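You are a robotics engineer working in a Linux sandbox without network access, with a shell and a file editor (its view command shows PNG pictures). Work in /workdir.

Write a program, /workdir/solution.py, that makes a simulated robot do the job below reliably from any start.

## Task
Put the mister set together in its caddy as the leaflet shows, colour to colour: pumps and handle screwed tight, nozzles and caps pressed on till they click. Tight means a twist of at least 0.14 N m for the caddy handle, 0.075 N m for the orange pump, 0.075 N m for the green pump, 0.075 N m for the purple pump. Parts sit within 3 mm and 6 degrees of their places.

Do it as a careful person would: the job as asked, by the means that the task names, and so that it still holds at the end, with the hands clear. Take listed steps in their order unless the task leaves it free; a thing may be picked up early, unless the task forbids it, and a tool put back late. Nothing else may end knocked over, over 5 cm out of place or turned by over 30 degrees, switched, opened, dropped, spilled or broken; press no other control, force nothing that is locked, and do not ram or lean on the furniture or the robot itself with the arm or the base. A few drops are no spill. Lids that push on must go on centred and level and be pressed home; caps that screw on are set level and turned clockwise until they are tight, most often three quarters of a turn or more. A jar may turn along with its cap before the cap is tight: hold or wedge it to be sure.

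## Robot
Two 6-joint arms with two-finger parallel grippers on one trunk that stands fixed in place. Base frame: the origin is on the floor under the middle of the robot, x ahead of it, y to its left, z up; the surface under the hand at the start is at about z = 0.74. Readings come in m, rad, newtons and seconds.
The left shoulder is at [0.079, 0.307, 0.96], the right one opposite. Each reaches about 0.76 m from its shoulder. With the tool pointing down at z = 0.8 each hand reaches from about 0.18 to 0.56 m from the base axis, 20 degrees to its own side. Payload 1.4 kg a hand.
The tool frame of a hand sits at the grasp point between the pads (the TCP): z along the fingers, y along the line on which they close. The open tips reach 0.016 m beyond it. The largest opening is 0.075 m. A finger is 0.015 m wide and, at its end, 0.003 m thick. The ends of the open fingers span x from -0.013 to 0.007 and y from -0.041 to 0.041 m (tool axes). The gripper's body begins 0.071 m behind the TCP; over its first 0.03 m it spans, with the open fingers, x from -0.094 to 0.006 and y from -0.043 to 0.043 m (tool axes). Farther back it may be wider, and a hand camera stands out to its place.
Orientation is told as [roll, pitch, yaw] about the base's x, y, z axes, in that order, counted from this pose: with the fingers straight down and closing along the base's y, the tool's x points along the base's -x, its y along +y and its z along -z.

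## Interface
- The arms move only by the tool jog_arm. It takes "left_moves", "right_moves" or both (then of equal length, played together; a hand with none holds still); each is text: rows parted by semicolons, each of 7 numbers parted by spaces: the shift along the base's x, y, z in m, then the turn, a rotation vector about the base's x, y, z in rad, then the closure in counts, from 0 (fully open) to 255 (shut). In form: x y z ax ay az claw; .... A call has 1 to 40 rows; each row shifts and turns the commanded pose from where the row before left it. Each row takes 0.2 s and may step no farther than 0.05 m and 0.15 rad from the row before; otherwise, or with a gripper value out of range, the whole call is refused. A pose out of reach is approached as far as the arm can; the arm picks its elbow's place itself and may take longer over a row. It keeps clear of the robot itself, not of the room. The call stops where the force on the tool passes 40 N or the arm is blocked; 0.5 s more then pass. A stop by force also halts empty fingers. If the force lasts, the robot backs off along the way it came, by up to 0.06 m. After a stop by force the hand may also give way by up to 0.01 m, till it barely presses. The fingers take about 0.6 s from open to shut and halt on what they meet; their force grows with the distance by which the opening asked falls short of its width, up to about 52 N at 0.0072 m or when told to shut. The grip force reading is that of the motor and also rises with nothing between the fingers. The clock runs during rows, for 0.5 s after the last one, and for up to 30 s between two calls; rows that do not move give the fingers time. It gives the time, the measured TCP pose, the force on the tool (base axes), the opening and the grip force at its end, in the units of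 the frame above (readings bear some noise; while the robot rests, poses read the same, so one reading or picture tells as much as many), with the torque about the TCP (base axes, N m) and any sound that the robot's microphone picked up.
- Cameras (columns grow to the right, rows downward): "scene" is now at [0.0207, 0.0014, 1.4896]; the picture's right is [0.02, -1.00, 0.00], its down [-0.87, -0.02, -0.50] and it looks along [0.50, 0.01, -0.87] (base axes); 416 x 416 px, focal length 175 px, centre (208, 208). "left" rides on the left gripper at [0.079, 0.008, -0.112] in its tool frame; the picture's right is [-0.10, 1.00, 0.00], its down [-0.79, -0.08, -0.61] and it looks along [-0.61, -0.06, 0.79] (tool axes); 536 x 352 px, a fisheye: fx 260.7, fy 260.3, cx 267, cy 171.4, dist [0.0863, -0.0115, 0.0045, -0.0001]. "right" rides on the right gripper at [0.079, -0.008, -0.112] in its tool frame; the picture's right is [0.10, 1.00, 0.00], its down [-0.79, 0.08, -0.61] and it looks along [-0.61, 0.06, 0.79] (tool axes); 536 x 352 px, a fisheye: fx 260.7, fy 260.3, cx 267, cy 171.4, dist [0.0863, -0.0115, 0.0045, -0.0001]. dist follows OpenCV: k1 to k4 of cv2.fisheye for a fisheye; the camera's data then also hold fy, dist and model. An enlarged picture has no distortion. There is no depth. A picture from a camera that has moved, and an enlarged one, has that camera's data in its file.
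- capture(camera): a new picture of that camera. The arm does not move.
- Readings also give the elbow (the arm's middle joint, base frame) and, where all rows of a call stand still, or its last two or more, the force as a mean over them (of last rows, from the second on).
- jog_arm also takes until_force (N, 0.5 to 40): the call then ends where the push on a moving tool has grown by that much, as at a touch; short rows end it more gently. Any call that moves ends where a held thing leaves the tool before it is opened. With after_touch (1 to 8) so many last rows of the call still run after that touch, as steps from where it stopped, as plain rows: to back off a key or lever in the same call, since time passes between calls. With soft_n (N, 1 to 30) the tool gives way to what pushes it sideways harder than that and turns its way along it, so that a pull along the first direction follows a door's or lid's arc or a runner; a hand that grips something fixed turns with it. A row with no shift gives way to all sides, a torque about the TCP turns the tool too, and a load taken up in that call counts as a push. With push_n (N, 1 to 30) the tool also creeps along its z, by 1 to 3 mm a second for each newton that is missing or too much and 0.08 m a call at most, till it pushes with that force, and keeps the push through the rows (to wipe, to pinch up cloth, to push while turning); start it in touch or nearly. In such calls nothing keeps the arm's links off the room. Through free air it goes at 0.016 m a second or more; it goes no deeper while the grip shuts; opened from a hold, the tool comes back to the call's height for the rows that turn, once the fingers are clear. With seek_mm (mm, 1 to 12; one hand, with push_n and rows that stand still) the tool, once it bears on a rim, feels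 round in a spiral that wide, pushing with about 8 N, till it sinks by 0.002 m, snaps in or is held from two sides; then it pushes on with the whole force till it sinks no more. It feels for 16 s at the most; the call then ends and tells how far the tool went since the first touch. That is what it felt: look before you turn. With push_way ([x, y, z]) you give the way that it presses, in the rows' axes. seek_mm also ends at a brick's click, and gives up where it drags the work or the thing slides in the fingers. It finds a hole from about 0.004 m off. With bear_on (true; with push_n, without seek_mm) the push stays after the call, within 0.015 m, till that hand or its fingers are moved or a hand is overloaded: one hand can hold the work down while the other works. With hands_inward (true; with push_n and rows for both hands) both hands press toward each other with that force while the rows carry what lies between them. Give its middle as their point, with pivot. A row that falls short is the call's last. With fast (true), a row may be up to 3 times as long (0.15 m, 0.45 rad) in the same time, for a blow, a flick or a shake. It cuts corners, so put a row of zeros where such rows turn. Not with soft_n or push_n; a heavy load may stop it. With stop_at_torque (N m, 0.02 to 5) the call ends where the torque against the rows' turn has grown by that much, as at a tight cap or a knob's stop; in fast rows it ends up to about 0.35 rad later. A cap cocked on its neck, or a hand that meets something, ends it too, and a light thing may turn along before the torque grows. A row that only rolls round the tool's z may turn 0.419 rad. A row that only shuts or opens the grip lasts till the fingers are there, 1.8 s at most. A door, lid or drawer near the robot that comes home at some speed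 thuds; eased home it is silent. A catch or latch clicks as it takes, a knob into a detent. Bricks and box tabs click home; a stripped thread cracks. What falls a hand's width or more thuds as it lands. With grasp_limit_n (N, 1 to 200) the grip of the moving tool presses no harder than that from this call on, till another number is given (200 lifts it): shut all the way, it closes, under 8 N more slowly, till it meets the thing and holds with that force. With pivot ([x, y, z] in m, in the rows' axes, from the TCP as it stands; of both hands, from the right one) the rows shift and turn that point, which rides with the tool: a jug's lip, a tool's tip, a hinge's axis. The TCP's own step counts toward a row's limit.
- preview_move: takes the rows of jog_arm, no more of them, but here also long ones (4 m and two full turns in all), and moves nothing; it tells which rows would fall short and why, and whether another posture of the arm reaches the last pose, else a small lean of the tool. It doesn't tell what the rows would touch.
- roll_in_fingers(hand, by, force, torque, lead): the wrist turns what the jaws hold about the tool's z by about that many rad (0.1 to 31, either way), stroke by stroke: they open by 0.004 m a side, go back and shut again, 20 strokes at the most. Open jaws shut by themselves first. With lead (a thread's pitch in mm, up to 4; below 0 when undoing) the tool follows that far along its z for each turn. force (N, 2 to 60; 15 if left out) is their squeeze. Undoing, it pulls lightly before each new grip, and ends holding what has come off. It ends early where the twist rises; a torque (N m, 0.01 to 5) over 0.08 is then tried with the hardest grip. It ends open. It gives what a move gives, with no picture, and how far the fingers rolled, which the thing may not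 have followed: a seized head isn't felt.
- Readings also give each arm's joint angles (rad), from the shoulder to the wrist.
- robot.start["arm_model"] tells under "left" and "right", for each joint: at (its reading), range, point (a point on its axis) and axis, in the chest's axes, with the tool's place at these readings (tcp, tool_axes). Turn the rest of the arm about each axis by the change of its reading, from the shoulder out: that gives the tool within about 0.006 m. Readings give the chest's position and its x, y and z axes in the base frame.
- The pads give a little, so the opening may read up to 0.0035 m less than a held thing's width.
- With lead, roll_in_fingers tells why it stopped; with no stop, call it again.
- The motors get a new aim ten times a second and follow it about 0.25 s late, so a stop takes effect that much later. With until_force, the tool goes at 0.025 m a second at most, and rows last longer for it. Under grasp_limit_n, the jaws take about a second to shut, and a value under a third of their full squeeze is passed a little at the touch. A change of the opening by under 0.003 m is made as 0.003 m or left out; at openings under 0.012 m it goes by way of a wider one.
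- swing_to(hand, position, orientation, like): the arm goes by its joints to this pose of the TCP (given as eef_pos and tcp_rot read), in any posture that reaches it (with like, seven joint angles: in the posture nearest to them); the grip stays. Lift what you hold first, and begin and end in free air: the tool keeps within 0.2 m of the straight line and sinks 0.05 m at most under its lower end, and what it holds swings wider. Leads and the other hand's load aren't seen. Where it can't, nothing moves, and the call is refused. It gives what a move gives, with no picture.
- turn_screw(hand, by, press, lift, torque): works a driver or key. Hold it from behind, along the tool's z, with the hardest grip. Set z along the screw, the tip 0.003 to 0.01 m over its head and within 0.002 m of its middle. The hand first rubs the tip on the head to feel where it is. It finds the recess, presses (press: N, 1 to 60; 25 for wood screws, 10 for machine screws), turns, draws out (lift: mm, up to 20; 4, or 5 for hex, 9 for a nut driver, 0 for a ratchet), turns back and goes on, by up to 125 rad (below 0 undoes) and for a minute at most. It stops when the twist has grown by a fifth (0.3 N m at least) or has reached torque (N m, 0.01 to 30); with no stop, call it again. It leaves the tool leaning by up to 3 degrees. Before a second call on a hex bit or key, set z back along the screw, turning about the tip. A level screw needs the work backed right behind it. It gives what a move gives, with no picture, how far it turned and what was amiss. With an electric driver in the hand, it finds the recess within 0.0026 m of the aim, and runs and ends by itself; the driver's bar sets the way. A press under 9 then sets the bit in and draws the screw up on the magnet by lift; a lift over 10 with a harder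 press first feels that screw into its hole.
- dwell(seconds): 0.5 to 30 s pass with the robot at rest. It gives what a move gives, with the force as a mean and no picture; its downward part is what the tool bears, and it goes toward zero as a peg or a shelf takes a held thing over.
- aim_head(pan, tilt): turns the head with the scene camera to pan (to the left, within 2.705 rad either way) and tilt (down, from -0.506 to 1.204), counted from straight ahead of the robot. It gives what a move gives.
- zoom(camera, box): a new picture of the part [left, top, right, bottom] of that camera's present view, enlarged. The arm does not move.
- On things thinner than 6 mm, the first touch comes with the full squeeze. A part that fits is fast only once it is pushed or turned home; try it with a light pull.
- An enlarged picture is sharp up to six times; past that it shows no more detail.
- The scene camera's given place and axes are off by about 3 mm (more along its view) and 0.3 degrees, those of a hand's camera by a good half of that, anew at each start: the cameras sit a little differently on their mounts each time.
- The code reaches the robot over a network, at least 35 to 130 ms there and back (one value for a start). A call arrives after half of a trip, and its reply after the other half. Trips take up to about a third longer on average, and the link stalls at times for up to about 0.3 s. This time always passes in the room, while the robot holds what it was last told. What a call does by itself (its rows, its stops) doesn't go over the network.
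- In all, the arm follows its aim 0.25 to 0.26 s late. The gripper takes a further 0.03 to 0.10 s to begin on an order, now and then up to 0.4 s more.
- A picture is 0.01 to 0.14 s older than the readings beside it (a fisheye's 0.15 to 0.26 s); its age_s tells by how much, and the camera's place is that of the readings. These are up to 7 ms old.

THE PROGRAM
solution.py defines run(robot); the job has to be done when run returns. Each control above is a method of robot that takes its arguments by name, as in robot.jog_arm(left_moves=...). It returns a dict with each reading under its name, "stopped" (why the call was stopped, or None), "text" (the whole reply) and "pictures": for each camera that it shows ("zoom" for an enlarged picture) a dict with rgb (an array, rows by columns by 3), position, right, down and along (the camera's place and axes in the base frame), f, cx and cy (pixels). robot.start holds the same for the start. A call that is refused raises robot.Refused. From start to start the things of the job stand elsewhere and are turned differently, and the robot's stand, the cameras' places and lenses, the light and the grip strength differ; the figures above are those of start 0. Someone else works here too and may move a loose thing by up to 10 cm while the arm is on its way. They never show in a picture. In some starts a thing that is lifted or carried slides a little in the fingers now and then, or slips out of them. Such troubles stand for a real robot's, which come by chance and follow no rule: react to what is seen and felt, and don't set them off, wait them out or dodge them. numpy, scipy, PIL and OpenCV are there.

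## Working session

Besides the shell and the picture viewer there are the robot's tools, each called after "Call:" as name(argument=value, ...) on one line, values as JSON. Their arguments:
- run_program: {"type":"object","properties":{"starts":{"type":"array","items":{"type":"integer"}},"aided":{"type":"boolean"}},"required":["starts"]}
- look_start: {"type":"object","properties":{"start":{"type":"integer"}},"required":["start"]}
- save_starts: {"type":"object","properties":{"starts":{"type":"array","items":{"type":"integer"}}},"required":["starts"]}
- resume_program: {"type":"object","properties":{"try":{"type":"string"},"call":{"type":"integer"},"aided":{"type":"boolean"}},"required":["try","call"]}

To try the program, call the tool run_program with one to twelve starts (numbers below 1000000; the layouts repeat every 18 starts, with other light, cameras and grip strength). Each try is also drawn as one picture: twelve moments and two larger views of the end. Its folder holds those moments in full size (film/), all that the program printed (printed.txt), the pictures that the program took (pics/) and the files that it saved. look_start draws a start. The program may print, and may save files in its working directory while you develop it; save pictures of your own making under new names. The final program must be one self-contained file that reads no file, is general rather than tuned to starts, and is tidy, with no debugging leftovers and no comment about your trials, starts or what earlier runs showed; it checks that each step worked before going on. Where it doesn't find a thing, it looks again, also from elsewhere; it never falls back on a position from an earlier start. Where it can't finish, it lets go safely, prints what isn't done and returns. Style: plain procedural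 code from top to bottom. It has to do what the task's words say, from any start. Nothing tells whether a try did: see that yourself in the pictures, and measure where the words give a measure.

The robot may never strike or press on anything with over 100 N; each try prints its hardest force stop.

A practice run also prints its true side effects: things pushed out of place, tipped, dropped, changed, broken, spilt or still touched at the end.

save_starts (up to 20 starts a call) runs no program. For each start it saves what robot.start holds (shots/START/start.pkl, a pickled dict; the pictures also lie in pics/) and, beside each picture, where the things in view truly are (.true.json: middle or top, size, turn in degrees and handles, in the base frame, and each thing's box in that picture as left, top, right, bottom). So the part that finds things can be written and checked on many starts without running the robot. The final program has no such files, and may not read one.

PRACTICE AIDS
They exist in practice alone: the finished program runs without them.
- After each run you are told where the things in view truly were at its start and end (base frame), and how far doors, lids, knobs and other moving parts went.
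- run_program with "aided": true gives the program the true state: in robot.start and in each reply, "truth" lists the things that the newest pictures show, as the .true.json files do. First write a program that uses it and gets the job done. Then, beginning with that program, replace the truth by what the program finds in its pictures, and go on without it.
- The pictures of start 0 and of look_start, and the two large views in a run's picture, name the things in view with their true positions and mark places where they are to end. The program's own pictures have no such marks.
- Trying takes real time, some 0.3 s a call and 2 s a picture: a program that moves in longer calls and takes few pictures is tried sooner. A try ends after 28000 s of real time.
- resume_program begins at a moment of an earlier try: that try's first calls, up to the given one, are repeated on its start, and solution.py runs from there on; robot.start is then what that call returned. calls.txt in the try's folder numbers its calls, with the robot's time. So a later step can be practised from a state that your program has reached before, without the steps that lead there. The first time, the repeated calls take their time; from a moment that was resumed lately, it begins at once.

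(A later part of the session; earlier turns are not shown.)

Call:
run_program(starts=[214,215,216,217,218,219,220,221,222,223,224,225], aided=false)

```text
start 214: the program ran to its end; ended at 1866 s after 1087 calls; force stops 0; side effects: none; picture: runs/059_start214/film.png
truly, at the start (base frame, m): bamboo caddy middle [0.532, 0.126, 0.76], turned -94.0 degrees; orange bottle middle [0.54, -0.051, 0.782], turned 113.0 degrees; green bottle middle [0.669, 0.017, 0.782], turned 75.0 degrees; purple bottle middle [0.439, 0.409, 0.782], turned -44.0 degrees; refill funnel middle [0.62, -0.305, 0.813], turned -176.0 degrees; caddy handle middle [0.656, 0.382, 0.812], turned 143.0 degrees; orange pump middle [0.499, -0.386, 0.753], turned 116.0 degrees; orange nozzle middle [0.504, -0.137, 0.747], turned 66.0 degrees; orange cap middle [0.651, 0.076, 0.754], turned -56.0 degrees; green pump middle [0.435, -0.249, 0.753], turned 176.0 degrees; green nozzle middle [0.413, -0.162, 0.747], turned -172.0 degrees; green cap middle [0.402, 0.091, 0.754], turned -144.0 degrees; purple pump middle [0.507, -0.226, 0.753], turned -19.0 degrees; purple nozzle middle [0.454, -0.128, 0.747], turned 50.0 degrees; purple cap middle [0.451, -0.074, 0.754], turned -169.0 degrees; soap box middle [0.515, 0.485, 0.748], turned -84.0 degrees
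truly, at the end (base frame, m): bamboo caddy middle [0.534, 0.128, 0.76], turned -93.0 degrees; orange bottle middle [0.497, 0.169, 0.791], turned 141.0 degrees; green bottle middle [0.575, 0.165, 0.791], turned 62.0 degrees; purple bottle middle [0.57, 0.086, 0.791], turned -63.0 degrees; refill funnel middle [0.493, 0.092, 0.77], turned -136.0 degrees; caddy handle middle [0.534, 0.128, 0.841], turned 109.0 degrees; orange pump middle [0.497, 0.169, 0.81], turned -145.0 degrees; orange nozzle middle [0.497, 0.169, 0.853], turned 93.0 degrees; orange cap middle [0.497, 0.169, 0.852], turned -61.0 degrees; green pump middle [0.575, 0.165, 0.81], turned -126.0 degrees; green nozzle middle [0.575, 0.165, 0.852], turned -138.0 degrees; green cap middle [0.575, 0.165, 0.852], turned -123.0 degrees; purple pump middle [0.57, 0.086, 0.81], turned -174.0 degrees; purple nozzle middle [0.57, 0.086, 0.852], turned 36.0 degrees; purple cap middle [0.57, 0.086, 0.852], turned -148.0 degrees
The mister set is together.

start 215: the program ran to its end; ended at 1808 s after 1089 calls; force stops 0; side effects: none; picture: runs/059_start215/film.png
truly, at the start (base frame, m): bamboo caddy middle [0.34, 0.116, 0.76], turned -165.0 degrees; orange bottle middle [0.679, 0.47, 0.782], turned 142.0 degrees; green bottle middle [0.328, 0.515, 0.782], turned 76.0 degrees; purple bottle middle [0.51, 0.39, 0.782], turned 3.0 degrees; refill funnel middle [0.522, -0.079, 0.813], turned 172.0 degrees; caddy handle middle [0.388, 0.422, 0.812], turned 168.0 degrees; orange pump middle [0.436, 0.035, 0.753], turned 153.0 degrees; orange nozzle middle [0.379, -0.017, 0.747], turned 43.0 degrees; orange cap middle [0.542, 0.152, 0.754], turned -152.0 degrees; green pump middle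 [0.612, -0.068, 0.753], turned 40.0 degrees; green cap middle [0.471, 0.248, 0.754], turned -45.0 degrees; purple pump middle [0.444, -0.167, 0.753], turned -123.0 degrees; purple nozzle middle [0.486, 0.186, 0.747], turned 1.0 degrees; purple cap middle [0.518, 0.528, 0.754], turned 62.0 degrees; pump holder middle [0.525, -0.053, 0.775], turned -98.0 degrees; soap box middle [0.415, 0.685, 0.748], turned -84.0 degrees
truly, at the end (base frame, m): bamboo caddy middle [0.34, 0.116, 0.76], turned -165.0 degrees; orange bottle middle [0.366, 0.164, 0.791], turned 134.0 degrees; green bottle middle [0.387, 0.089, 0.791], turned 13.0 degrees; purple bottle middle [0.312, 0.069, 0.791], turned -34.0 degrees; refill funnel middle [0.293, 0.143, 0.77], turned -153.0 degrees; caddy handle middle [0.34, 0.116, 0.841], turned 97.0 degrees; orange pump middle [0.366, 0.164, 0.81], turned 17.0 degrees; orange nozzle middle [0.366, 0.164, 0.852], turned 54.0 degrees; orange cap middle [0.366, 0.164, 0.852], turned -160.0 degrees; green pump middle [0.387, 0.089, 0.81], turned 3.0 degrees; green cap middle [0.387, 0.089, 0.852], turned -77.0 degrees; purple pump middle [0.312, 0.069, 0.81], turned -50.0 degrees; purple nozzle middle [0.312, 0.069, 0.852], turned -25.0 degrees; purple cap middle [0.312, 0.069, 0.852], turned 12.0 degrees
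The mister set is together.

start 216: the program ran to its end; ended at 1904 s after 1071 calls; force stops 0; side effects: none; picture: runs/059_start216/film.png
truly, at the start (base frame, m): bamboo caddy middle [0.485, -0.008, 0.76], turned -175.0 degrees; orange bottle middle [0.542, 0.135, 0.782], turned 167.0 degrees; green bottle middle [0.446, 0.251, 0.782], turned 158.0 degrees; purple bottle middle [0.431, 0.403, 0.782], turned -9.0 degrees; refill funnel middle [0.461, -0.332, 0.813], turned -158.0 degrees; caddy handle middle [0.313, 0.251, 0.812], turned -164.0 degrees; orange pump middle [0.52, -0.453, 0.753], turned -14.0 degrees; orange nozzle middle [0.391, -0.151, 0.747], turned -151.0 degrees; orange cap middle [0.365, 0.131, 0.754], turned -11.0 degrees; green pump middle [0.373, -0.296, 0.752], turned -130.0 degrees; green nozzle middle [0.346, 0.044, 0.747], turned 33.0 degrees; green cap middle [0.353, 0.189, 0.754], turned -174.0 degrees; purple pump middle [0.563, -0.38, 0.753], turned -179.0 degrees; purple nozzle middle [0.534, -0.159, 0.747], turned 21.0 degrees; purple cap middle [0.288, 0.333, 0.754], turned 92.0 degrees; pump holder middle [0.451, -0.307, 0.775], turned -68.0 degrees
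truly, at the end (base frame, m): bamboo caddy middle [0.482, -0.006, 0.76], turned -171.0 degrees; orange bottle middle [0.514, 0.039, 0.791], turned 152.0 degrees; green bottle middle [0.527, -0.039, 0.791], turned 169.0 degrees; purple bottle middle [0.449, -0.05, 0.791], turned -50.0 degrees; refill funnel middle [0.438, 0.026, 0.77], turned -112.0 degrees; caddy handle middle [0.482, -0.006, 0.841], turned 176.0 degrees; orange pump middle [0.514, 0.039, 0.81], turned -146.0 degrees; orange nozzle middle [0.514, 0.039, 0.852], turned -118.0 degrees; orange cap middle [0.514, 0.039, 0.852], turned -13.0 degrees; green pump middle [0.527, -0.039, 0.81], turned 174.0 degrees; green nozzle middle [0.527, -0.039, 0.853], turned 19.0 degrees; green cap middle [0.527, -0.039, 0.852], turned 154.0 degrees; purple pump middle [0.449, -0.05, 0.81], turned 69.0 degrees; purple nozzle middle [0.449, -0.05, 0.852], turned 37.0 degrees; purple cap middle [0.449, -0.05, 0.852], turned 113.0 degrees; pink mailer right front ear middle [0.319, 0.685, 0.741], turned to -0.0 degrees (shut 90.0, open 0.0)
truly, parts that move: pink mailer right front ear turns from 90 (shut) to 0 (open) degrees: -0 at the start, -0 to -0 on the way, -0 at the end
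The mister set is together.

start 217: the program ran to its end; ended at 1951 s after 1101 calls; force stops 0; side effects: none; picture: runs/059_start217/film.png
truly, at the start (base frame, m): bamboo caddy middle [0.504, -0.034, 0.76], turned 28.0 degrees; orange bottle middle [0.417, 0.13, 0.782], turned -135.0 degrees; green bottle middle [0.659, 0.29, 0.782], turned -103.0 degrees; purple bottle middle [0.528, 0.127, 0.782], turned 159.0 degrees; refill funnel middle [0.605, -0.296, 0.813], turned 180.0 degrees; caddy handle middle [0.543, 0.338, 0.812], turned 155.0 degrees; orange pump middle [0.383, -0.207, 0.753], turned -95.0 degrees; orange nozzle middle [0.714, -0.403, 0.747], turned -82.0 degrees; orange cap middle [0.537, 0.282, 0.754], turned -68.0 degrees; green pump middle [0.725, -0.35, 0.752], turned 128.0 degrees; green nozzle middle [0.433, -0.201, 0.747], turned -93.0 degrees; green cap middle [0.437, 0.307, 0.754], turned -2.0 degrees; purple pump middle [0.388, -0.365, 0.755], turned 81.0 degrees; purple nozzle middle [0.389, -0.391, 0.747], turned 147.0 degrees; purple cap middle [0.416, 0.239, 0.754], turned 2.0 degrees; soap box middle [0.515, 0.485, 0.748], turned -84.0 degrees
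truly, at the end (base frame, m): bamboo caddy middle [0.504, -0.033, 0.76], turned 29.0 degrees; orange bottle middle [0.489, -0.085, 0.791], turned -147.0 degrees; green bottle middle [0.451, -0.017, 0.791], turned -145.0 degrees; purple bottle middle [0.519, 0.02, 0.791], turned 158.0 degrees; refill funnel middle [0.557, -0.048, 0.77], turned -151.0 degrees; caddy handle middle [0.504, -0.033, 0.841], turned 120.0 degrees; orange pump middle [0.489, -0.085, 0.81], turned -150.0 degrees; orange cap middle [0.489, -0.085, 0.852], turned -170.0 degrees; green pump middle [0.451, -0.017, 0.81], turned 137.0 degrees; green nozzle middle [0.451, -0.017, 0.852], turned -70.0 degrees; green cap middle [0.451, -0.017, 0.852], turned -39.0 degrees; purple pump middle [0.519, 0.02, 0.81], turned -140.0 degrees; purple nozzle middle [0.519, 0.02, 0.852], turned -168.0 degrees; purple cap middle [0.519, 0.02, 0.852], turned -17.0 degrees
The mister set is together.

start 218: the program ran to its end; ended at 1346 s after 875 calls; force stops 0; side effects: none; picture: runs/059_start218/film.png
truly, at the start (base frame, m): bamboo caddy middle [0.412, 0.24, 0.76], turned -41.0 degrees; orange bottle middle [0.327, 0.467, 0.782], turned -143.0 degrees; green bottle middle [0.332, 0.36, 0.782], turned 36.0 degrees; purple bottle middle [0.532, 0.301, 0.782], turned -102.0 degrees; refill funnel middle [0.691, 0.051, 0.813], turned -147.0 degrees; caddy handle middle [0.091, 0.492, 0.812], turned -148.0 degrees; orange pump middle [0.467, 0.093, 0.753], turned -159.0 degrees; orange nozzle middle [0.503, -0.054, 0.747], turned -170.0 degrees; orange cap middle [0.247, 0.357, 0.754], turned -112.0 degrees; green pump middle [0.433, 0.022, 0.753], turned -105.0 degrees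; green nozzle middle [0.302, 0.299, 0.747], turned 65.0 degrees; green cap middle [0.377, 0.44, 0.754], turned -42.0 degrees; purple pump middle [0.627, -0.007, 0.753], turned 34.0 degrees; purple nozzle middle [0.662, 0.251, 0.747], turned -109.0 degrees; purple cap middle [0.43, 0.395, 0.754], turned 92.0 degrees; mister leaflet middle [0.552, 0.514, 0.873], turned -39.0 degrees
truly, at the end (base frame, m): bamboo caddy middle [0.412, 0.24, 0.76], turned -41.0 degrees; orange bottle middle [0.356, 0.237, 0.791], turned 159.0 degrees; green bottle middle [0.41, 0.295, 0.791], turned -73.0 degrees; purple bottle middle [0.467, 0.243, 0.791], turned 164.0 degrees; refill funnel middle [0.415, 0.185, 0.77], turned -144.0 degrees; caddy handle middle [0.091, 0.492, 0.812], turned -148.0 degrees; orange pump middle [0.356, 0.237, 0.81], turned 151.0 degrees; orange nozzle middle [0.503, -0.054, 0.747], turned -170.0 degrees; orange cap middle [0.247, 0.357, 0.754], turned -112.0 degrees; green pump middle [0.41, 0.295, 0.81], turned 51.0 degrees; green nozzle middle [0.302, 0.299, 0.747], turned 65.0 degrees; green cap middle [0.377, 0.44, 0.754], turned -42.0 degrees; purple pump middle [0.467, 0.243, 0.81], turned -177.0 degrees; purple nozzle middle [0.662, 0.251, 0.747], turned -109.0 degrees; purple cap middle [0.43, 0.395, 0.754], turned 92.0 degrees; soap box middle [0.021, 0.566, 0.748], turned -39.0 degrees
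Trouble: the left arm stopped: out of reach
Trouble: the left arm stopped: out of reach
Trouble: the left arm stopped: out of reach
Trouble: the left arm stopped: out of reach
Trouble: the left arm stopped: out of reach
Trouble: the left arm stopped: out of reach
Trouble: the left arm stopped: out of reach
Not done: green pump, orange nozzle, green nozzle, purple nozzle, orange cap, green cap, purple cap, handle

start 219: the program ran to its end; ended at 1894 s after 1042 calls; force stops 0; side effects: none; picture: runs/059_start219/film.png
truly, at the start (base frame, m): bamboo caddy middle [0.487, 0.127, 0.76], turned 5.0 degrees; orange bottle middle [0.364, 0.498, 0.782], turned 76.0 degrees; green bottle middle [0.328, 0.414, 0.782], turned -35.0 degrees; purple bottle middle [0.349, 0.238, 0.782], turned -6.0 degrees; refill funnel middle [0.516, -0.18, 0.813], turned -178.0 degrees; caddy handle middle [0.44, 0.383, 0.812], turned -163.0 degrees; orange pump middle [0.395, -0.269, 0.753], turned 145.0 degrees; orange nozzle middle [0.636, -0.159, 0.747], turned 1.0 degrees; orange cap middle [0.386, 0.326, 0.754], turned -66.0 degrees; green pump middle [0.591, -0.096, 0.752], turned -112.0 degrees; green nozzle middle [0.433, -0.026, 0.747], turned -72.0 degrees; green cap middle [0.601, 0.278, 0.754], turned 10.0 degrees; purple pump middle [0.467, -0.205, 0.761], turned 74.0 degrees; purple nozzle middle [0.367, -0.157, 0.747], turned -180.0 degrees; purple cap middle [0.338, 0.1, 0.754], turned 32.0 degrees; pump holder middle [0.515, -0.154, 0.775], turned -88.0 degrees
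truly, at the end (base frame, m): bamboo caddy middle [0.487, 0.127, 0.76], turned 5.0 degrees; orange bottle middle [0.451, 0.086, 0.791], turned 28.0 degrees; green bottle middle [0.445, 0.163, 0.791], turned -64.0 degrees; purple bottle middle [0.523, 0.169, 0.791], turned -6.0 degrees; refill funnel middle [0.529, 0.092, 0.77], turned -152.0 degrees; caddy handle middle [0.487, 0.127, 0.841], turned 167.0 degrees; orange pump middle [0.451, 0.086, 0.81], turned -112.0 degrees; orange nozzle middle [0.451, 0.086, 0.852], turned 46.0 degrees; orange cap middle [0.451, 0.086, 0.852], turned -60.0 degrees; green pump middle [0.445, 0.163, 0.81], turned 146.0 degrees; green nozzle middle [0.445, 0.163, 0.852], turned -59.0 degrees; green cap middle [0.445, 0.163, 0.852], turned -10.0 degrees; purple pump middle [0.523, 0.169, 0.81], turned -164.0 degrees; purple nozzle middle [0.523, 0.169, 0.852], turned -138.0 degrees; purple cap middle [0.523, 0.169, 0.852], turned 55.0 degrees
Trouble: the orange nozzle is not where it was
The mister set is together.

start 220: the program ran to its end; ended at 2040 s after 1096 calls; force stops 0; side effects: none; picture: runs/059_start220/film.png
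truly, at the start (base frame, m): bamboo caddy middle [0.526, -0.06, 0.76], turned -67.0 degrees; orange bottle middle [0.601, 0.308, 0.782], turned 155.0 degrees; green bottle middle [0.419, 0.15, 0.782], turned 103.0 degrees; purple bottle middle [0.604, 0.089, 0.782], turned 152.0 degrees; refill funnel middle [0.57, -0.323, 0.813], turned -165.0 degrees; caddy handle middle [0.459, 0.253, 0.812], turned -148.0 degrees; orange pump middle [0.43, -0.285, 0.753], turned 147.0 degrees; orange nozzle middle [0.369, -0.436, 0.747], turned 69.0 degrees; orange cap middle [0.346, 0.129, 0.754], turned -169.0 degrees; green pump middle [0.352, -0.174, 0.753], turned 15.0 degrees; green nozzle middle [0.518, -0.445, 0.747], turned -46.0 degrees; green cap middle [0.528, 0.276, 0.754], turned 6.0 degrees; purple pump middle [0.363, -0.342, 0.753], turned 161.0 degrees; purple nozzle middle [0.405, -0.3, 0.747], turned -111.0 degrees; purple cap middle [0.485, 0.161, 0.754], turned -92.0 degrees; pump holder middle [0.563, -0.298, 0.775], turned -75.0 degrees
truly, at the end (base frame, m): bamboo caddy middle [0.526, -0.059, 0.76], turned -66.0 degrees; orange bottle middle [0.474, -0.039, 0.791], turned 118.0 degrees; green bottle middle [0.546, -0.008, 0.791], turned -110.0 degrees; purple bottle middle [0.577, -0.079, 0.791], turned 136.0 degrees; refill funnel middle [0.506, -0.111, 0.77], turned -142.0 degrees; caddy handle middle [0.526, -0.059, 0.841], turned 160.0 degrees; orange pump middle [0.474, -0.039, 0.81], turned 38.0 degrees; orange nozzle middle [0.474, -0.039, 0.852], turned 130.0 degrees; orange cap middle [0.474, -0.039, 0.852], turned 167.0 degrees; green pump middle [0.546, -0.008, 0.81], turned -82.0 degrees; green nozzle middle [0.546, -0.008, 0.852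], turned 2.0 degrees; green cap middle [0.546, -0.008, 0.852], turned 49.0 degrees; purple pump middle [0.577, -0.079, 0.81], turned -150.0 degrees; purple nozzle middle [0.577, -0.079, 0.853], turned -81.0 degrees; purple cap middle [0.577, -0.079, 0.853], turned -116.0 degrees; pink mailer right front ear middle [0.369, 0.635, 0.741], turned to -0.0 degrees (shut 90.0, open 0.0)
truly, parts that move: pink mailer right front ear turns from 90 (shut) to 0 (open) degrees: -0 at the start, -0 to -0 on the way, -0 at the end
Trouble: no clear way for the left arm
The mister set is together.

start 221: the program ran to its end; ended at 1894 s after 1102 calls; force stops 0; side effects: none; picture: runs/059_start221/film.png
truly, at the start (base frame, m): bamboo caddy middle [0.507, -0.102, 0.76], turned 144.0 degrees; orange bottle middle [0.423, 0.172, 0.782], turned -7.0 degrees; green bottle middle [0.463, 0.058, 0.782], turned -101.0 degrees; purple bottle middle [0.525, 0.073, 0.782], turned 77.0 degrees; refill funnel middle [0.571, -0.382, 0.813], turned 164.0 degrees; caddy handle middle [0.511, 0.208, 0.812], turned 151.0 degrees; orange pump middle [0.698, -0.148, 0.753], turned -151.0 degrees; orange nozzle middle [0.422, -0.26, 0.747], turned 125.0 degrees; orange cap middle [0.723, 0.221, 0.754], turned -88.0 degrees; green pump middle [0.371, -0.27, 0.753], turned -162.0 degrees; green nozzle middle [0.719, -0.462, 0.747], turned 96.0 degrees; green cap middle [0.689, 0.092, 0.754], turned 176.0 degrees; purple pump middle [0.365, -0.323, 0.753], turned 138.0 degrees; purple nozzle middle [0.716, -0.245, 0.747], turned -81.0 degrees; purple cap middle [0.617, 0.196, 0.754], turned -140.0 degrees; soap box middle [0.515, 0.385, 0.748], turned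 -84.0 degrees
truly, at the end (base frame, m): bamboo caddy middle [0.505, -0.1, 0.76], turned 147.0 degrees; orange bottle middle [0.56, -0.088, 0.791], turned -22.0 degrees; green bottle middle [0.516, -0.153, 0.791], turned -118.0 degrees; purple bottle middle [0.45, -0.112, 0.791], turned 68.0 degrees; refill funnel middle [0.494, -0.047, 0.77], turned -161.0 degrees; caddy handle middle [0.505, -0.1, 0.841], turned 122.0 degrees; orange pump middle [0.56, -0.088, 0.81], turned -88.0 degrees; orange nozzle middle [0.56, -0.088, 0.852], turned 154.0 degrees; orange cap middle [0.56, -0.088, 0.852], turned -109.0 degrees; green pump middle [0.516, -0.153, 0.81], turned -145.0 degrees; green nozzle middle [0.516, -0.153, 0.852], turned 111.0 degrees; green cap middle [0.516, -0.153, 0.852], turned 144.0 degrees; purple pump middle [0.45, -0.112, 0.81], turned -135.0 degrees; purple nozzle middle [0.45, -0.112, 0.853], turned -44.0 degrees; purple cap middle [0.45, -0.112, 0.852], turned -117.0 degrees; pink mailer right front ear middle [0.419, 0.585, 0.741], turned to -0.0 degrees (shut 90.0, open 0.0)
truly, parts that move: pink mailer right front ear turns from 90 (shut) to 0 (open) degrees: -0 at the start, -0 to -0 on the way, -0 at the end
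Trouble: the orange nozzle is not where it was
The mister set is together.

start 222: the program ran to its end; ended at 1755 s after 1014 calls; force stops 0; side effects: none; picture: runs/059_start222/film.png
truly, at the start (base frame, m): bamboo caddy middle [0.497, -0.07, 0.76], turned -87.0 degrees; orange bottle middle [0.638, 0.021, 0.782], turned -166.0 degrees; green bottle middle [0.535, 0.078, 0.782], turned 159.0 degrees; purple bottle middle [0.65, 0.264, 0.782], turned -139.0 degrees; refill funnel middle [0.603, -0.309, 0.813], turned 176.0 degrees; caddy handle middle [0.561, 0.307, 0.812], turned 169.0 degrees; orange pump middle [0.451, -0.255, 0.753], turned 67.0 degrees; orange nozzle middle [0.38, -0.33, 0.747], turned 32.0 degrees; orange cap middle [0.358, 0.2, 0.754], turned 65.0 degrees; green pump middle [0.484, -0.407, 0.753], turned 20.0 degrees; green nozzle middle [0.37, -0.075, 0.747], turned -168.0 degrees; green cap middle [0.377, 0.131, 0.754], turned -118.0 degrees; purple pump middle [0.401, -0.203, 0.753], turned -47.0 degrees; purple nozzle middle [0.465, -0.437, 0.747], turned -18.0 degrees; purple cap middle [0.377, 0.072, 0.754], turned -50.0 degrees; pump holder middle [0.605, -0.283, 0.775], turned -94.0 degrees
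truly, at the end (base frame, m): bamboo caddy middle [0.497, -0.069, 0.76], turned -86.0 degrees; orange bottle middle [0.456, -0.032, 0.791], turned -172.0 degrees; green bottle middle [0.533, -0.028, 0.791], turned -93.0 degrees; purple bottle middle [0.539, -0.106, 0.791], turned 148.0 degrees; refill funnel middle [0.462, -0.11, 0.77], turned -159.0 degrees; caddy handle middle [0.497, -0.069, 0.841], turned 108.0 degrees; orange pump middle [0.456, -0.032, 0.81], turned -131.0 degrees; orange nozzle middle [0.456, -0.032, 0.852], turned 65.0 degrees; orange cap middle [0.456, -0.032, 0.852], turned 44.0 degrees; green pump middle [0.533, -0.028, 0.81], turned -36.0 degrees; green nozzle middle [0.533, -0.028, 0.852], turned -171.0 degrees; green cap middle [0.533, -0.028, 0.852], turned -133.0 degrees; purple pump middle [0.539, -0.106, 0.81], turned -129.0 degrees; purple cap middle [0.539, -0.106, 0.852], turned -77.0 degrees; pink mailer right front ear middle [0.369, 0.635, 0.741], turned to -0.0 degrees (shut 90.0, open 0.0)
truly, parts that move: pink mailer right front ear turns from 90 (shut) to 0 (open) degrees: -0 at the start, -0 to -0 on the way, -0 at the end
The mister set is together.

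start 223: the program ran to its end; ended at 1870 s after 1079 calls; force stops 0; side effects: none; picture: runs/059_start223/film.png
truly, at the start (base frame, m): bamboo caddy middle [0.538, 0.056, 0.76], turned 10.0 degrees; orange bottle middle [0.369, 0.199, 0.782], turned 41.0 degrees; green bottle middle [0.357, 0.322, 0.782], turned -158.0 degrees; purple bottle middle [0.565, 0.208, 0.782], turned -130.0 degrees; refill funnel middle [0.551, -0.204, 0.813], turned 180.0 degrees; caddy handle middle [0.575, 0.426, 0.812], turned 175.0 degrees; orange pump middle [0.644, -0.141, 0.753], turned -58.0 degrees; orange nozzle middle [0.429, -0.284, 0.747], turned 121.0 degrees; orange cap middle [0.475, 0.487, 0.754], turned -143.0 degrees; green pump middle [0.44, -0.242, 0.752], turned -39.0 degrees; green nozzle middle [0.461, -0.159, 0.747], turned -68.0 degrees; green cap middle [0.383, 0.043, 0.754], turned -8.0 degrees; purple pump middle [0.383, -0.224, 0.753], turned 89.0 degrees; purple nozzle middle [0.38, -0.096, 0.747], turned 100.0 degrees; purple cap middle [0.553, 0.369, 0.754], turned -132.0 degrees; pump holder middle [0.551, -0.178, 0.775], turned -90.0 degrees
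truly, at the end (base frame, m): bamboo caddy middle [0.539, 0.058, 0.76], turned 11.0 degrees; orange bottle middle [0.508, 0.012, 0.791], turned -174.0 degrees; green bottle middle [0.493, 0.089, 0.791], turned -174.0 degrees; purple bottle middle [0.569, 0.104, 0.791], turned -124.0 degrees; refill funnel middle [0.585, 0.028, 0.77], turned -158.0 degrees; caddy handle middle [0.539, 0.058, 0.841], turned 150.0 degrees; orange pump middle [0.508, 0.012, 0.81], turned 27.0 degrees; orange cap middle [0.508, 0.012, 0.852], turned 169.0 degrees; green pump middle [0.493, 0.089, 0.81], turned 173.0 degrees; green nozzle middle [0.493, 0.089, 0.853], turned -51.0 degrees; green cap middle [0.493, 0.089, 0.852], turned 3.0 degrees; purple pump middle [0.569, 0.104, 0.81], turned -147.0 degrees; purple nozzle middle [0.569, 0.104, 0.852], turned 129.0 degrees; purple cap middle [0.569, 0.104, 0.852], turned -159.0 degrees
Trouble: the purple cap is not where it was
The mister set is together.

start 224: the program ran to its end; ended at 1839 s after 1029 calls; force stops 0; side effects: none; picture: runs/059_start224/film.png
truly, at the start (base frame, m): bamboo caddy middle [0.525, 0.025, 0.76], turned -90.0 degrees; orange bottle middle [0.492, 0.398, 0.782], turned -18.0 degrees; green bottle middle [0.497, 0.251, 0.782], turned 122.0 degrees; purple bottle middle [0.385, 0.134, 0.782], turned 77.0 degrees; refill funnel middle [0.645, -0.251, 0.813], turned -172.0 degrees; caddy handle middle [0.431, 0.342, 0.812], turned -158.0 degrees; orange pump middle [0.442, -0.11, 0.753], turned -124.0 degrees; orange nozzle middle [0.402, -0.004, 0.747], turned -23.0 degrees; orange cap middle [0.368, 0.25, 0.754], turned -169.0 degrees; green pump middle [0.648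, -0.014, 0.753], turned -147.0 degrees; green nozzle middle [0.406, -0.124, 0.747], turned 127.0 degrees; green cap middle [0.456, 0.174, 0.754], turned 70.0 degrees; purple pump middle [0.577, -0.133, 0.753], turned 77.0 degrees; purple nozzle middle [0.366, 0.021, 0.747], turned -107.0 degrees; purple cap middle [0.377, 0.321, 0.754], turned -8.0 degrees; pump holder middle [0.641, -0.225, 0.775], turned -82.0 degrees
truly, at the end (base frame, m): bamboo caddy middle [0.525, 0.025, 0.76], turned -89.0 degrees; orange bottle middle [0.485, 0.064, 0.791], turned 0.0 degrees; green bottle middle [0.563, 0.066, 0.791], turned 106.0 degrees; purple bottle middle [0.564, -0.013, 0.791], turned -175.0 degrees; refill funnel middle [0.486, -0.014, 0.77], turned -143.0 degrees; caddy handle middle [0.525, 0.025, 0.841], turned 172.0 degrees; orange pump middle [0.485, 0.064, 0.81], turned -114.0 degrees; orange nozzle middle [0.485, 0.064, 0.853], turned -2.0 degrees; orange cap middle [0.485, 0.064, 0.852], turned 174.0 degrees; green pump middle [0.563, 0.066, 0.81], turned -178.0 degrees; green nozzle middle [0.563, 0.066, 0.852], turned 164.0 degrees; green cap middle [0.563, 0.066, 0.852], turned 71.0 degrees; purple pump middle [0.564, -0.013, 0.81], turned -113.0 degrees; purple nozzle middle [0.564, -0.013, 0.853], turned -94.0 degrees; purple cap middle [0.564, -0.013, 0.852], turned -67.0 degrees; pink mailer right front ear middle [0.369, 0.735, 0.741], turned to -0.0 degrees (shut 90.0, open 0.0)
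truly, parts that move: pink mailer right front ear turns from 90 (shut) to 0 (open) degrees: -0 at the start, -0 to -0 on the way, -0 at the end
The mister set is together.

start 225: the program ran to its end; ended at 1778 s after 990 calls; force stops 0; side effects: none; picture: runs/059_start225/film.png
truly, at the start (base frame, m): bamboo caddy middle [0.478, 0.082, 0.76], turned -100.0 degrees; orange bottle middle [0.442, 0.268, 0.782], turned 140.0 degrees; green bottle middle [0.307, 0.146, 0.782], turned -69.0 degrees; purple bottle middle [0.291, 0.266, 0.782], turned 150.0 degrees; refill funnel middle [0.459, -0.25, 0.813], turned 173.0 degrees; caddy handle middle [0.256, 0.407, 0.812], turned -143.0 degrees; orange pump middle [0.265, -0.321, 0.753], turned -112.0 degrees; orange nozzle middle [0.267, -0.151, 0.747], turned -79.0 degrees; orange cap middle [0.646, 0.238, 0.754], turned -176.0 degrees; green pump middle [0.421, -0.342, 0.753], turned 107.0 degrees; green nozzle middle [0.356, -0.226, 0.747], turned 130.0 degrees; green cap middle [0.358, -0.1, 0.754], turned -3.0 degrees; purple pump middle [0.338, -0.236, 0.753], turned -81.0 degrees; purple nozzle middle [0.3, -0.072, 0.747], turned -33.0 degrees; purple cap middle [0.334, 0.384, 0.754], turned 39.0 degrees; soap box middle [0.365, 0.535, 0.748], turned -84.0 degrees
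truly, at the end (base frame, m): bamboo caddy middle [0.479, 0.082, 0.76], turned -100.0 degrees; orange bottle middle [0.447, 0.128, 0.791], turned 127.0 degrees; green bottle middle [0.525, 0.115, 0.791], turned -49.0 degrees; purple bottle middle [0.511, 0.037, 0.791], turned 74.0 degrees; refill funnel middle [0.434, 0.05, 0.77], turned -149.0 degrees; caddy handle middle [0.479, 0.082, 0.841], turned -170.0 degrees; orange pump middle [0.447, 0.128, 0.81], turned -131.0 degrees; orange nozzle middle [0.447, 0.128, 0.852], turned -47.0 degrees; orange cap middle [0.447, 0.128, 0.852], turned 168.0 degrees; green pump middle [0.525, 0.115, 0.81], turned -122.0 degrees; green nozzle middle [0.525, 0.115, 0.852], turned 169.0 degrees; green cap middle [0.525, 0.115, 0.852], turned 23.0 degrees; purple pump middle [0.511, 0.037, 0.81], turned -118.0 degrees; purple nozzle middle [0.511, 0.037, 0.853], turned 0.0 degrees; purple cap middle [0.511, 0.037, 0.852], turned -49.0 degrees; pink mailer right front ear middle [0.269, 0.735, 0.741], turned to -0.0 degrees (shut 90.0, open 0.0)
truly, parts that move: pink mailer right front ear turns from 90 (shut) to 0 (open) degrees: -0 at the start, -0 to -0 on the way, -0 at the end
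The mister set is together.
```

View /workdir/runs/059_start218/film.png

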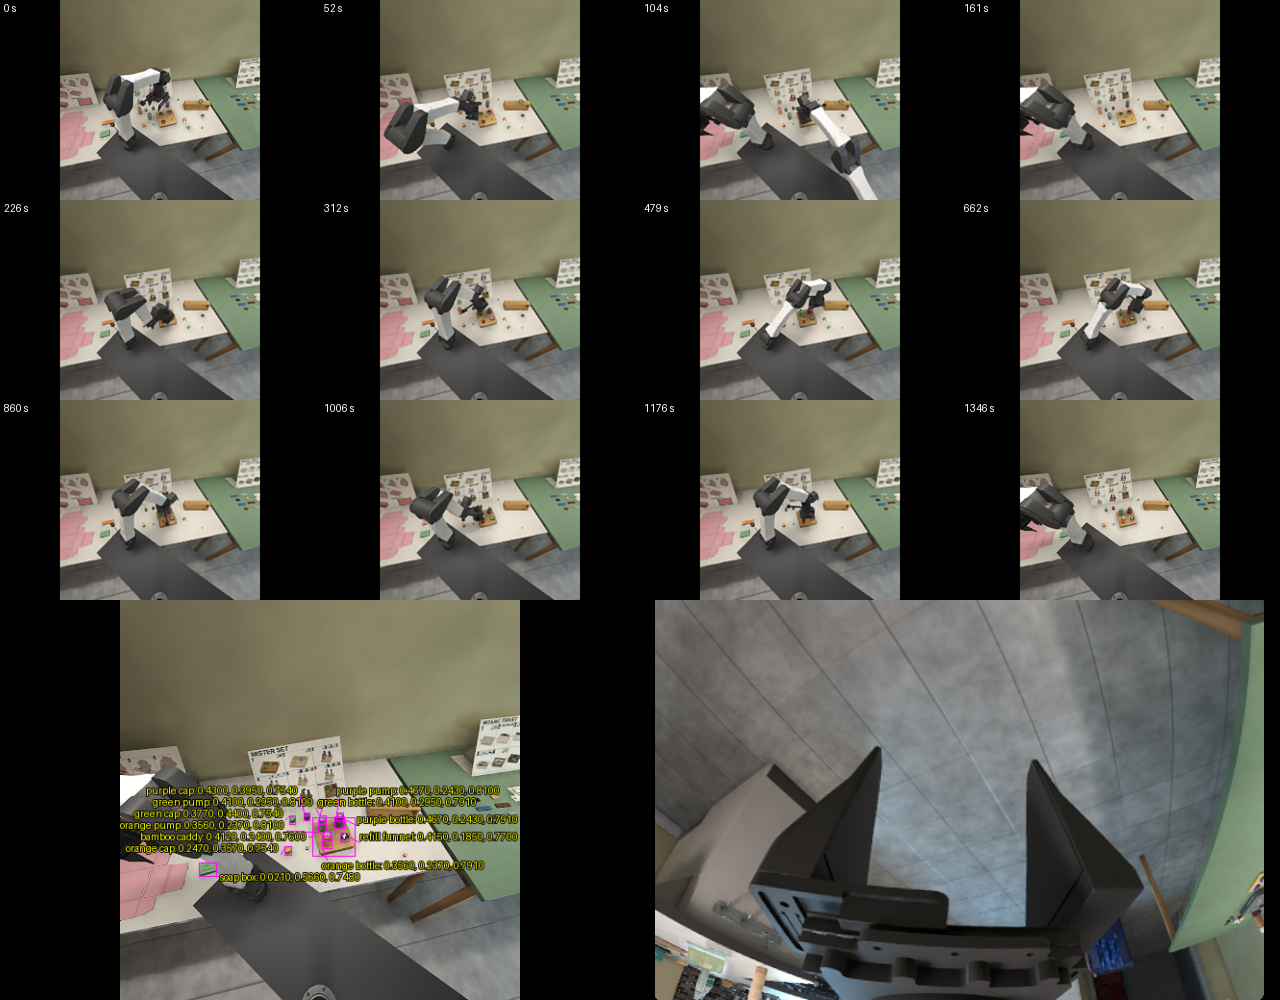

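View /workdir/runs/059_start217/film.png

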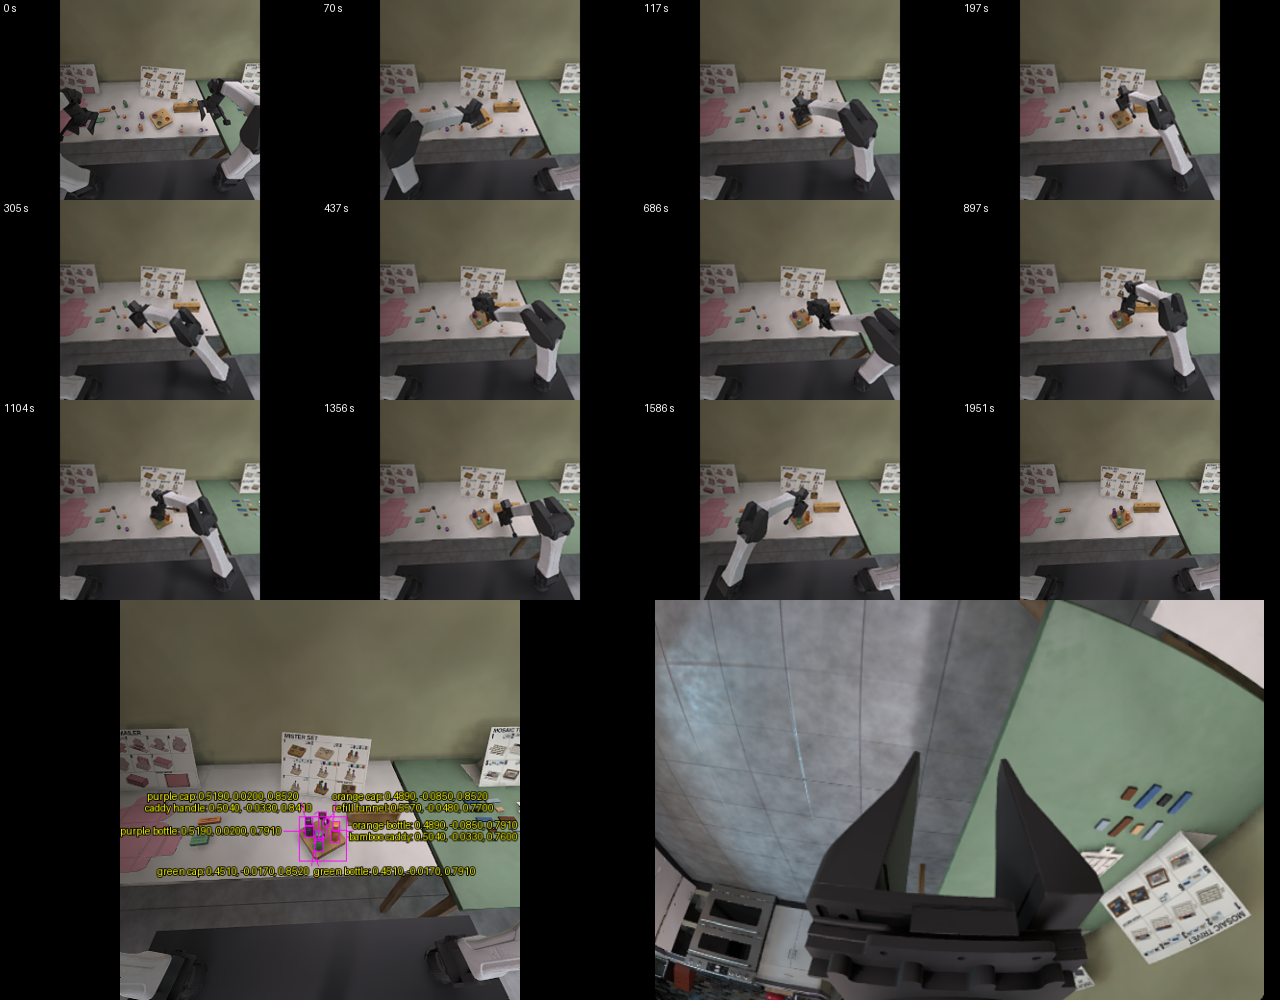

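```bash
cd /workdir && cp solution.py src_bak_058/solution_059.py; ls runs/059_start218 | head; grep -n -i "reach\|swing_to" runs/059_start218/calls.txt | cut -c1-260 | head -40; cat exp/e55.py | head -60; cat exp/log.py exp/full.py src/devhook.py
```

```text
calls.txt
film
film.png
pics
printed.txt
solution.py
534:534 902.5 s swing_to
703:703 1201.4 s swing_to
734:734 1229.4 s swing_to
765:765 1257.0 s swing_to
795:795 1283.1 s swing_to
826:826 1310.0 s swing_to
856:856 1336.0 s swing_to
def tell(name, what):
    t = true_of(name); say('TRUTH', what, t and (t['centre'], t['tilt']))
def experiment(robot):
    restore(robot, '053_start187/cp_purple_cap_824.pkl')
    name = 'purple nozzle'
    things[name]['pinch'] = np.array([0.62, 0.78, 0.04])
    set_upright(name); tell(name, 'after')
    things['green nozzle']['pinch'] = np.array([0.62, 0.78, 0.04])
    set_upright('green nozzle'); tell('green nozzle', 'after')
    things['orange nozzle']['pinch'] = np.array([-0.62, 0.78, 0.04])
    set_upright('orange nozzle'); tell('orange nozzle', 'after')
    robot.aim_head(pan=2.0, tilt=0.0)
def true_of(n): return _DEV.get('truth', {}).get({'funnel': 'refill funnel', 'handle': 'caddy handle', 'caddy': 'bamboo caddy'}.get(n, n))
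_put_in0 = put_in
def put_in(name):
    if is_set(name): return
    checkpoint('%s_%d' % (name.replace(' ', '_'), _DEV['calls']))
    _put_in0(name)
    t, c = true_of(name), true_of('caddy')
    say('DONE', name, t and c and ((np.array(t['centre']) - c['centre']) * 1000, t['tilt'], c['centre'], c['yaw']), 'cpu %.0f' % _time.process_time())
_recover0 = recover
def recover():
    _DEV['troubles'] = _DEV.get('troubles', 0) + 1
    if _DEV['troubles'] > _DEV.get('max troubles', 8): raise RuntimeError('too many troubles')
    _recover0()
_get_ready0 = get_ready
def get_ready():
    _get_ready0(); checkpoint('ready')
_take_reading0 = take_reading
def take_reading(reading):
    for top, base in [('%s pump' % c, '%s bottle' % c) for c in ('orange', 'green', 'purple')] + [('handle', 'caddy')]:
        now = {t['name'] for t in reading.get('truth', [])}
        a, b = true_of(top), true_of(base)
        if a and b and a['name'] in now and b['name'] in now and top in things and things[top]['state'] == 'started':
            rel, old = a['yaw'] - b['yaw'], _DEV.get('rel ' + top)
            if old is not None and (rel - old) % 360:
                _DEV.setdefault('rels', []).append(int((rel - old + 180) % 360 - 180))
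            _DEV['rel ' + top] = rel
    return _take_reading0(reading)
_screw0 = screw
def screw(name):
    _DEV['rels'] = []
    _screw0(name)
    say('  REL', name, _DEV['rels'])
def experiment(robot):
    _DEV['max troubles'] = 8
    _final_run(robot)

# ================= dev hooks (never in the final file)
import pickle as _pickle, time as _time, os as _os, traceback as _tb
np.set_printoptions(linewidth=200, suppress=True, precision=2)
_DEV = dict(calls=0, views=0, fits=0, log=open('dev.txt', 'w', buffering=1), reuse=None)
def say(*a):
    print('[%d %.0fs]' % (_DEV['calls'], world.get('reading', {}).get('t', 0)), *a, file=_DEV['log'])
class _Counting:
    def __init__(s, robot): s.r = robot; s.start = robot.start; s.Refused = robot.Refused
    def __getattr__(s, name):
        def call(**k):
            _DEV['calls'] += 1
            r = getattr(s.r, name)(**k)
            extra = [l for l in r.get('text', '').split('\n') if l and not l.startswith(('left_', 'right_', 'chest', 'head', 't:', 'taken', 'truth', 'stops so far')) and 'joints allow' not in l and 'times; it has' not in l]
            if extra: say('  ROBOT', name, extra)
            if 'truth' in r: _DEV.setdefault('truth', {}).update({t['name']: t for t in r['truth']})
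            return r
        return call
_look0, _fit0, _overview0, _find_part0, _find_block0 = look, fit, overview, find_part, find_block
def _keep(view):
    _DEV['views'] += 1; view['n'] = _DEV['views']
    _os.makedirs('v', exist_ok=True)
    _pickle.dump(dict(view={k: v for k, v in view.items() if k not in ('shades', 'smooth', 'blurred', 'tints', 'draw')}, arms=arms, things=things, table=world['table'], truth=_DEV.get('truth', {}),
                      world={k: v for k, v in world.items() if k not in ('robot', 'lens', 'reading', 'sightings', 'ways', 'trouble')}), open('v/%03d.pkl' % view['n'], 'wb'))
    cv2.imwrite('v/%03d.jpg' % view['n'], view['rgb'][..., ::-1])
    return view
def look(camera, point, radius): return _keep(_look0(camera, point, radius))
def overview(): return _keep(_overview0())
def _draw(view, pieces, pose, share, others):
    im = view.setdefault('draw', np.clip(view['rgb'][..., ::-1] * 1.15, 0, 255).astype(np.uint8))
    P, T = visible_lines(view, pieces, pose, others)
    if len(P):
        for u in project(view, apply(pose, P)): cv2.circle(im, (int(round(u[0])), int(round(u[1]))), 1, (0, 255, 255) if share > .6 else (0, 0, 255), -1)
    cv2.imwrite('v/%03d.jpg' % view['n'], im)
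    return len(P)
def fit(view, pieces, pose, frame, spread, reach, others=(), *more):
    out = _fit0(view, pieces, pose, frame, spread, reach, others, *more)
    if not _DEV.get('quiet'):
        n = _draw(view, pieces, out[0], out[1], others)
        d = six_of(inverse(frame) @ out[0] @ inverse(pose) @ frame)
        say('  fit v%d' % view['n'], view['camera'][0], '+'.join(p[0] for p in pieces), '%.2f n%d' % (out[1], n), (d[:3] * 1000).round(1), np.degrees(d[3:]).round(1))
    return out
def find_part(view, name, poses):
    _DEV['quiet'] = True; out = _find_part0(view, name, poses); _DEV['quiet'] = False
    if out[0] > .55: _draw(view, [(PARTS[name][0], np.eye(4))], out[1], out[0], others_than(name))
    if out[0] > .3: say('   try v%d' % view['n'], name, '%.2f' % out[0])
    return out
def find_block(view, kind, spots, yaws):
    _DEV['quiet'] = True; out = _find_block0(view, kind, spots, yaws); _DEV['quiet'] = False
    return out
def checkpoint(name):
    _pickle.dump(dict(world={k: v for k, v in world.items() if k not in ('robot', 'trouble')}, arms=arms, things=things, calls=_DEV['calls'], views=_DEV['views'], truth=_DEV.get('truth', {})), open('cp_%s.pkl' % name, 'wb'))
    say('CHECKPOINT', name, 'call', _DEV['calls'])
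def restore(robot, path):
    d = _pickle.load(open('/workdir/runs/' + path, 'rb'))
    for store, key in ((world, 'world'), (arms, 'arms'), (things, 'things')): store.clear(); store.update(d[key])
    world['robot'] = robot; _DEV['calls'] = d['calls']; _DEV['views'] = d['views']; _DEV['truth'] = d['truth']
def run(robot):
    t0 = _time.process_time()
    try:
        experiment(_Counting(robot))
    except Exception:
        say(_tb.format_exc()); print(_tb.format_exc()[-600:])
    say('END cpu %.0f' % (_time.process_time() - t0))
    checkpoint('end')
def twist_of(reading, hand, axis):
    lever = np.array(reading[hand + '_eef_pos']) - axis
    return (np.array(reading[hand + '_moment']) + np.cross(lever, reading[hand + '_ft_force']))[2]
```

```bash
cd /workdir && sed -n '505,545p;695,740p' runs/059_start218/calls.txt | cut -c1-200 | paste - - - ; ls runs/059_start218/pics | wc -l; ls runs/059_start218/pics | sed -n '1,10p'; ls runs/059_start218/film; grep -h "out of reach" runs/05[0-8]*/dev.txt | cut -c1-300 | head
```

```text
505 838.8 s jog_arm	506 844.0 s jog_arm	507 844.9 s jog_arm
508 846.9 s jog_arm	509 848.0 s jog_arm	510 852.2 s jog_arm
511 853.2 s jog_arm	512 854.7 s jog_arm	513 859.9 s jog_arm
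514 860.0 s zoom	515 861.1 s jog_arm	516 863.3 s jog_arm
517 865.0 s jog_arm	518 869.2 s jog_arm	519 870.8 s jog_arm
520 872.1 s jog_arm	521 877.3 s jog_arm	522 878.1 s jog_arm
523 880.0 s jog_arm	524 881.6 s jog_arm	525 885.9 s jog_arm
526 887.5 s jog_arm	527 888.8 s jog_arm	528 894.0 s jog_arm
529 894.1 s zoom	530 895.2 s jog_arm	531 897.0 s jog_arm
532 898.6 s jog_arm	533 901.5 s jog_arm	534 902.5 s swing_to
535 903.5 s jog_arm	536 905.1 s jog_arm	537 906.0 s jog_arm
538 911.0 s jog_arm	539 911.2 s zoom	540 911.3 s zoom
541 911.5 s zoom	542 911.6 s zoom	543 911.7 s zoom
544 911.9 s zoom	545 912.0 s zoom	695 1191.7 s zoom
696 1191.9 s zoom	697 1193.9 s jog_arm	698 1194.0 s zoom
699 1195.0 s jog_arm	700 1196.8 s jog_arm	701 1198.4 s jog_arm
702 1200.5 s jog_arm	703 1201.4 s swing_to	704 1202.6 s jog_arm
705 1204.3 s jog_arm	706 1205.2 s jog_arm	707 1209.8 s jog_arm
708 1210.0 s zoom	709 1210.1 s zoom	710 1210.3 s zoom
711 1210.4 s zoom	712 1210.5 s zoom	713 1210.7 s zoom
714 1210.8 s zoom	715 1210.9 s zoom	716 1211.1 s zoom
717 1211.2 s zoom	718 1211.3 s zoom	719 1211.5 s zoom
720 1211.6 s zoom	721 1211.7 s zoom	722 1211.9 s zoom
723 1214.1 s jog_arm	724 1218.8 s jog_arm	725 1219.6 s jog_arm
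726 1219.7 s zoom	727 1220.0 s zoom	728 1222.0 s jog_arm
729 1222.1 s zoom	730 1223.1 s jog_arm	731 1225.1 s jog_arm
732 1226.8 s jog_arm	733 1228.4 s jog_arm	734 1229.4 s swing_to
735 1231.0 s jog_arm	736 1232.7 s jog_arm	737 1233.5 s jog_arm
738 1238.2 s jog_arm	739 1238.3 s zoom	740 1238.5 s zoom
554
000_left.json
000_left.png
000_right.json
000_right.png
000_scene.json
000_scene.png
004_zoom.json
004_zoom.png
005_zoom.json
005_zoom.png
00_0s.png
01_52s.png
02_104s.png
03_161s.png
04_226s.png
05_312s.png
06_479s.png
07_662s.png
08_860s.png
09_1006s.png
10_1176s.png
11_1346s.png
```

```bash
cd /workdir && cat > solution.py <<'EOF'
import pickle
def run(robot):
    s = robot.start
    print(s['text'][:2500])
    pickle.dump({k: v for k, v in s.items() if k != 'pictures'}, open('reply.pkl', 'wb'))
    robot.capture(camera='scene')
    robot.capture(camera='left')
EOF
```

```text
(no output)
```

Call:
resume_program(try="059_start218", call=533)

```text
start 218: the program ran to its end; ended at 902 s after 2 calls; force stops 0; side effects: pump green is still touched; picture: runs/060_start218/film.png
truly, at the start (base frame, m): bamboo caddy middle [0.412, 0.24, 0.76], turned -41.0 degrees; orange bottle middle [0.327, 0.467, 0.782], turned -143.0 degrees; green bottle middle [0.332, 0.36, 0.782], turned 36.0 degrees; purple bottle middle [0.532, 0.301, 0.782], turned -102.0 degrees; refill funnel middle [0.691, 0.051, 0.813], turned -147.0 degrees; caddy handle middle [0.091, 0.492, 0.812], turned -148.0 degrees; orange pump middle [0.467, 0.093, 0.753], turned -159.0 degrees; orange nozzle middle [0.503, -0.054, 0.747], turned -170.0 degrees; orange cap middle [0.247, 0.357, 0.754], turned -112.0 degrees; green pump middle [0.433, 0.022, 0.753],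 turned -105.0 degrees; green nozzle middle [0.302, 0.299, 0.747], turned 65.0 degrees; green cap middle [0.377, 0.44, 0.754], turned -42.0 degrees; purple pump middle [0.627, -0.007, 0.753], turned 34.0 degrees; purple nozzle middle [0.662, 0.251, 0.747], turned -109.0 degrees; purple cap middle [0.43, 0.395, 0.754], turned 92.0 degrees; mister leaflet middle [0.552, 0.514, 0.873], turned -39.0 degrees
truly, at the end (base frame, m): bamboo caddy middle [0.412, 0.24, 0.76], turned -41.0 degrees; orange bottle middle [0.356, 0.237, 0.791], turned 152.0 degrees; green bottle middle [0.407, 0.295, 0.791], turned -27.0 degrees; purple bottle middle [0.467, 0.243, 0.791], turned 164.0 degrees; refill funnel middle [0.415, 0.185, 0.77], turned -143.0 degrees; caddy handle middle [0.091, 0.492, 0.812], turned -148.0 degrees; orange pump middle [0.467, 0.093, 0.753], turned -159.0 degrees; orange nozzle middle [0.503, -0.054, 0.747], turned -170.0 degrees; orange cap middle [0.247, 0.357, 0.754], turned -112.0 degrees; green pump middle [0.407, 0.295, 0.81], turned 119.0 degrees; green nozzle middle [0.302, 0.299, 0.747], turned 65.0 degrees; green cap middle [0.377, 0.44, 0.754], turned -42.0 degrees; purple pump middle [0.467, 0.243, 0.81], turned -177.0 degrees; purple cap middle [0.43, 0.395, 0.754], turned 92.0 degrees; mister leaflet middle [0.552, 0.514, 0.873], turned -39.0 degrees; pump holder middle [0.675, 0.074, 0.775], turned -57.0 degrees
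t: 901.5
left_eef_pos: [0.3893, 0.2988, 0.8314]
left_tcp_rot: [-0.028, -0.665, -0.049]
left_ft_force: [0.0, -1.1, 20.9]
left_moment: [-0.03, -0.24, 0.05]
left_gripper_width: 0.0258
left_grip_force: 44.5
left_joint angles: [-0.026, 0.059, 0.0, 2.524, -0.101, 1.496, -0.059]
left_elbow: [0.095, 0.301, 1.224]
left hand out of reach, approached as far as the arm can: row 11 (row 11: the arm would meet the robot's body; short by 0.003 m and 0.087 rad)
right_eef_pos: [0.1037, -0.5508, 1.0313]
right_tcp_rot: [0.0, -0.124, -1.401]
right_ft_force: [-0.3, 0.3, -0.2]
right_moment: [-0.02, 0.0, 0.01]
right_gripper_width: 0.0749
right_grip_force: 0.1
right_joint angles: [-1.398, 0.007, 0.0, 1.599, 1.412, 1.571, 0.002]
right_elbow: [0.0639, -0.3221, 1.2238]
left joints allow a turn about the tool's z of: [0.0, -2.269]
chest position: [-0.0001, -0.0, 0.9602]
chest axes: [[1.0, 0.0, 0.0003], [0.0, 1.0, 0.0002], [-0.0003, -0.0002, 1.0]]
head pan, tilt: [0.588, 0.867]
```

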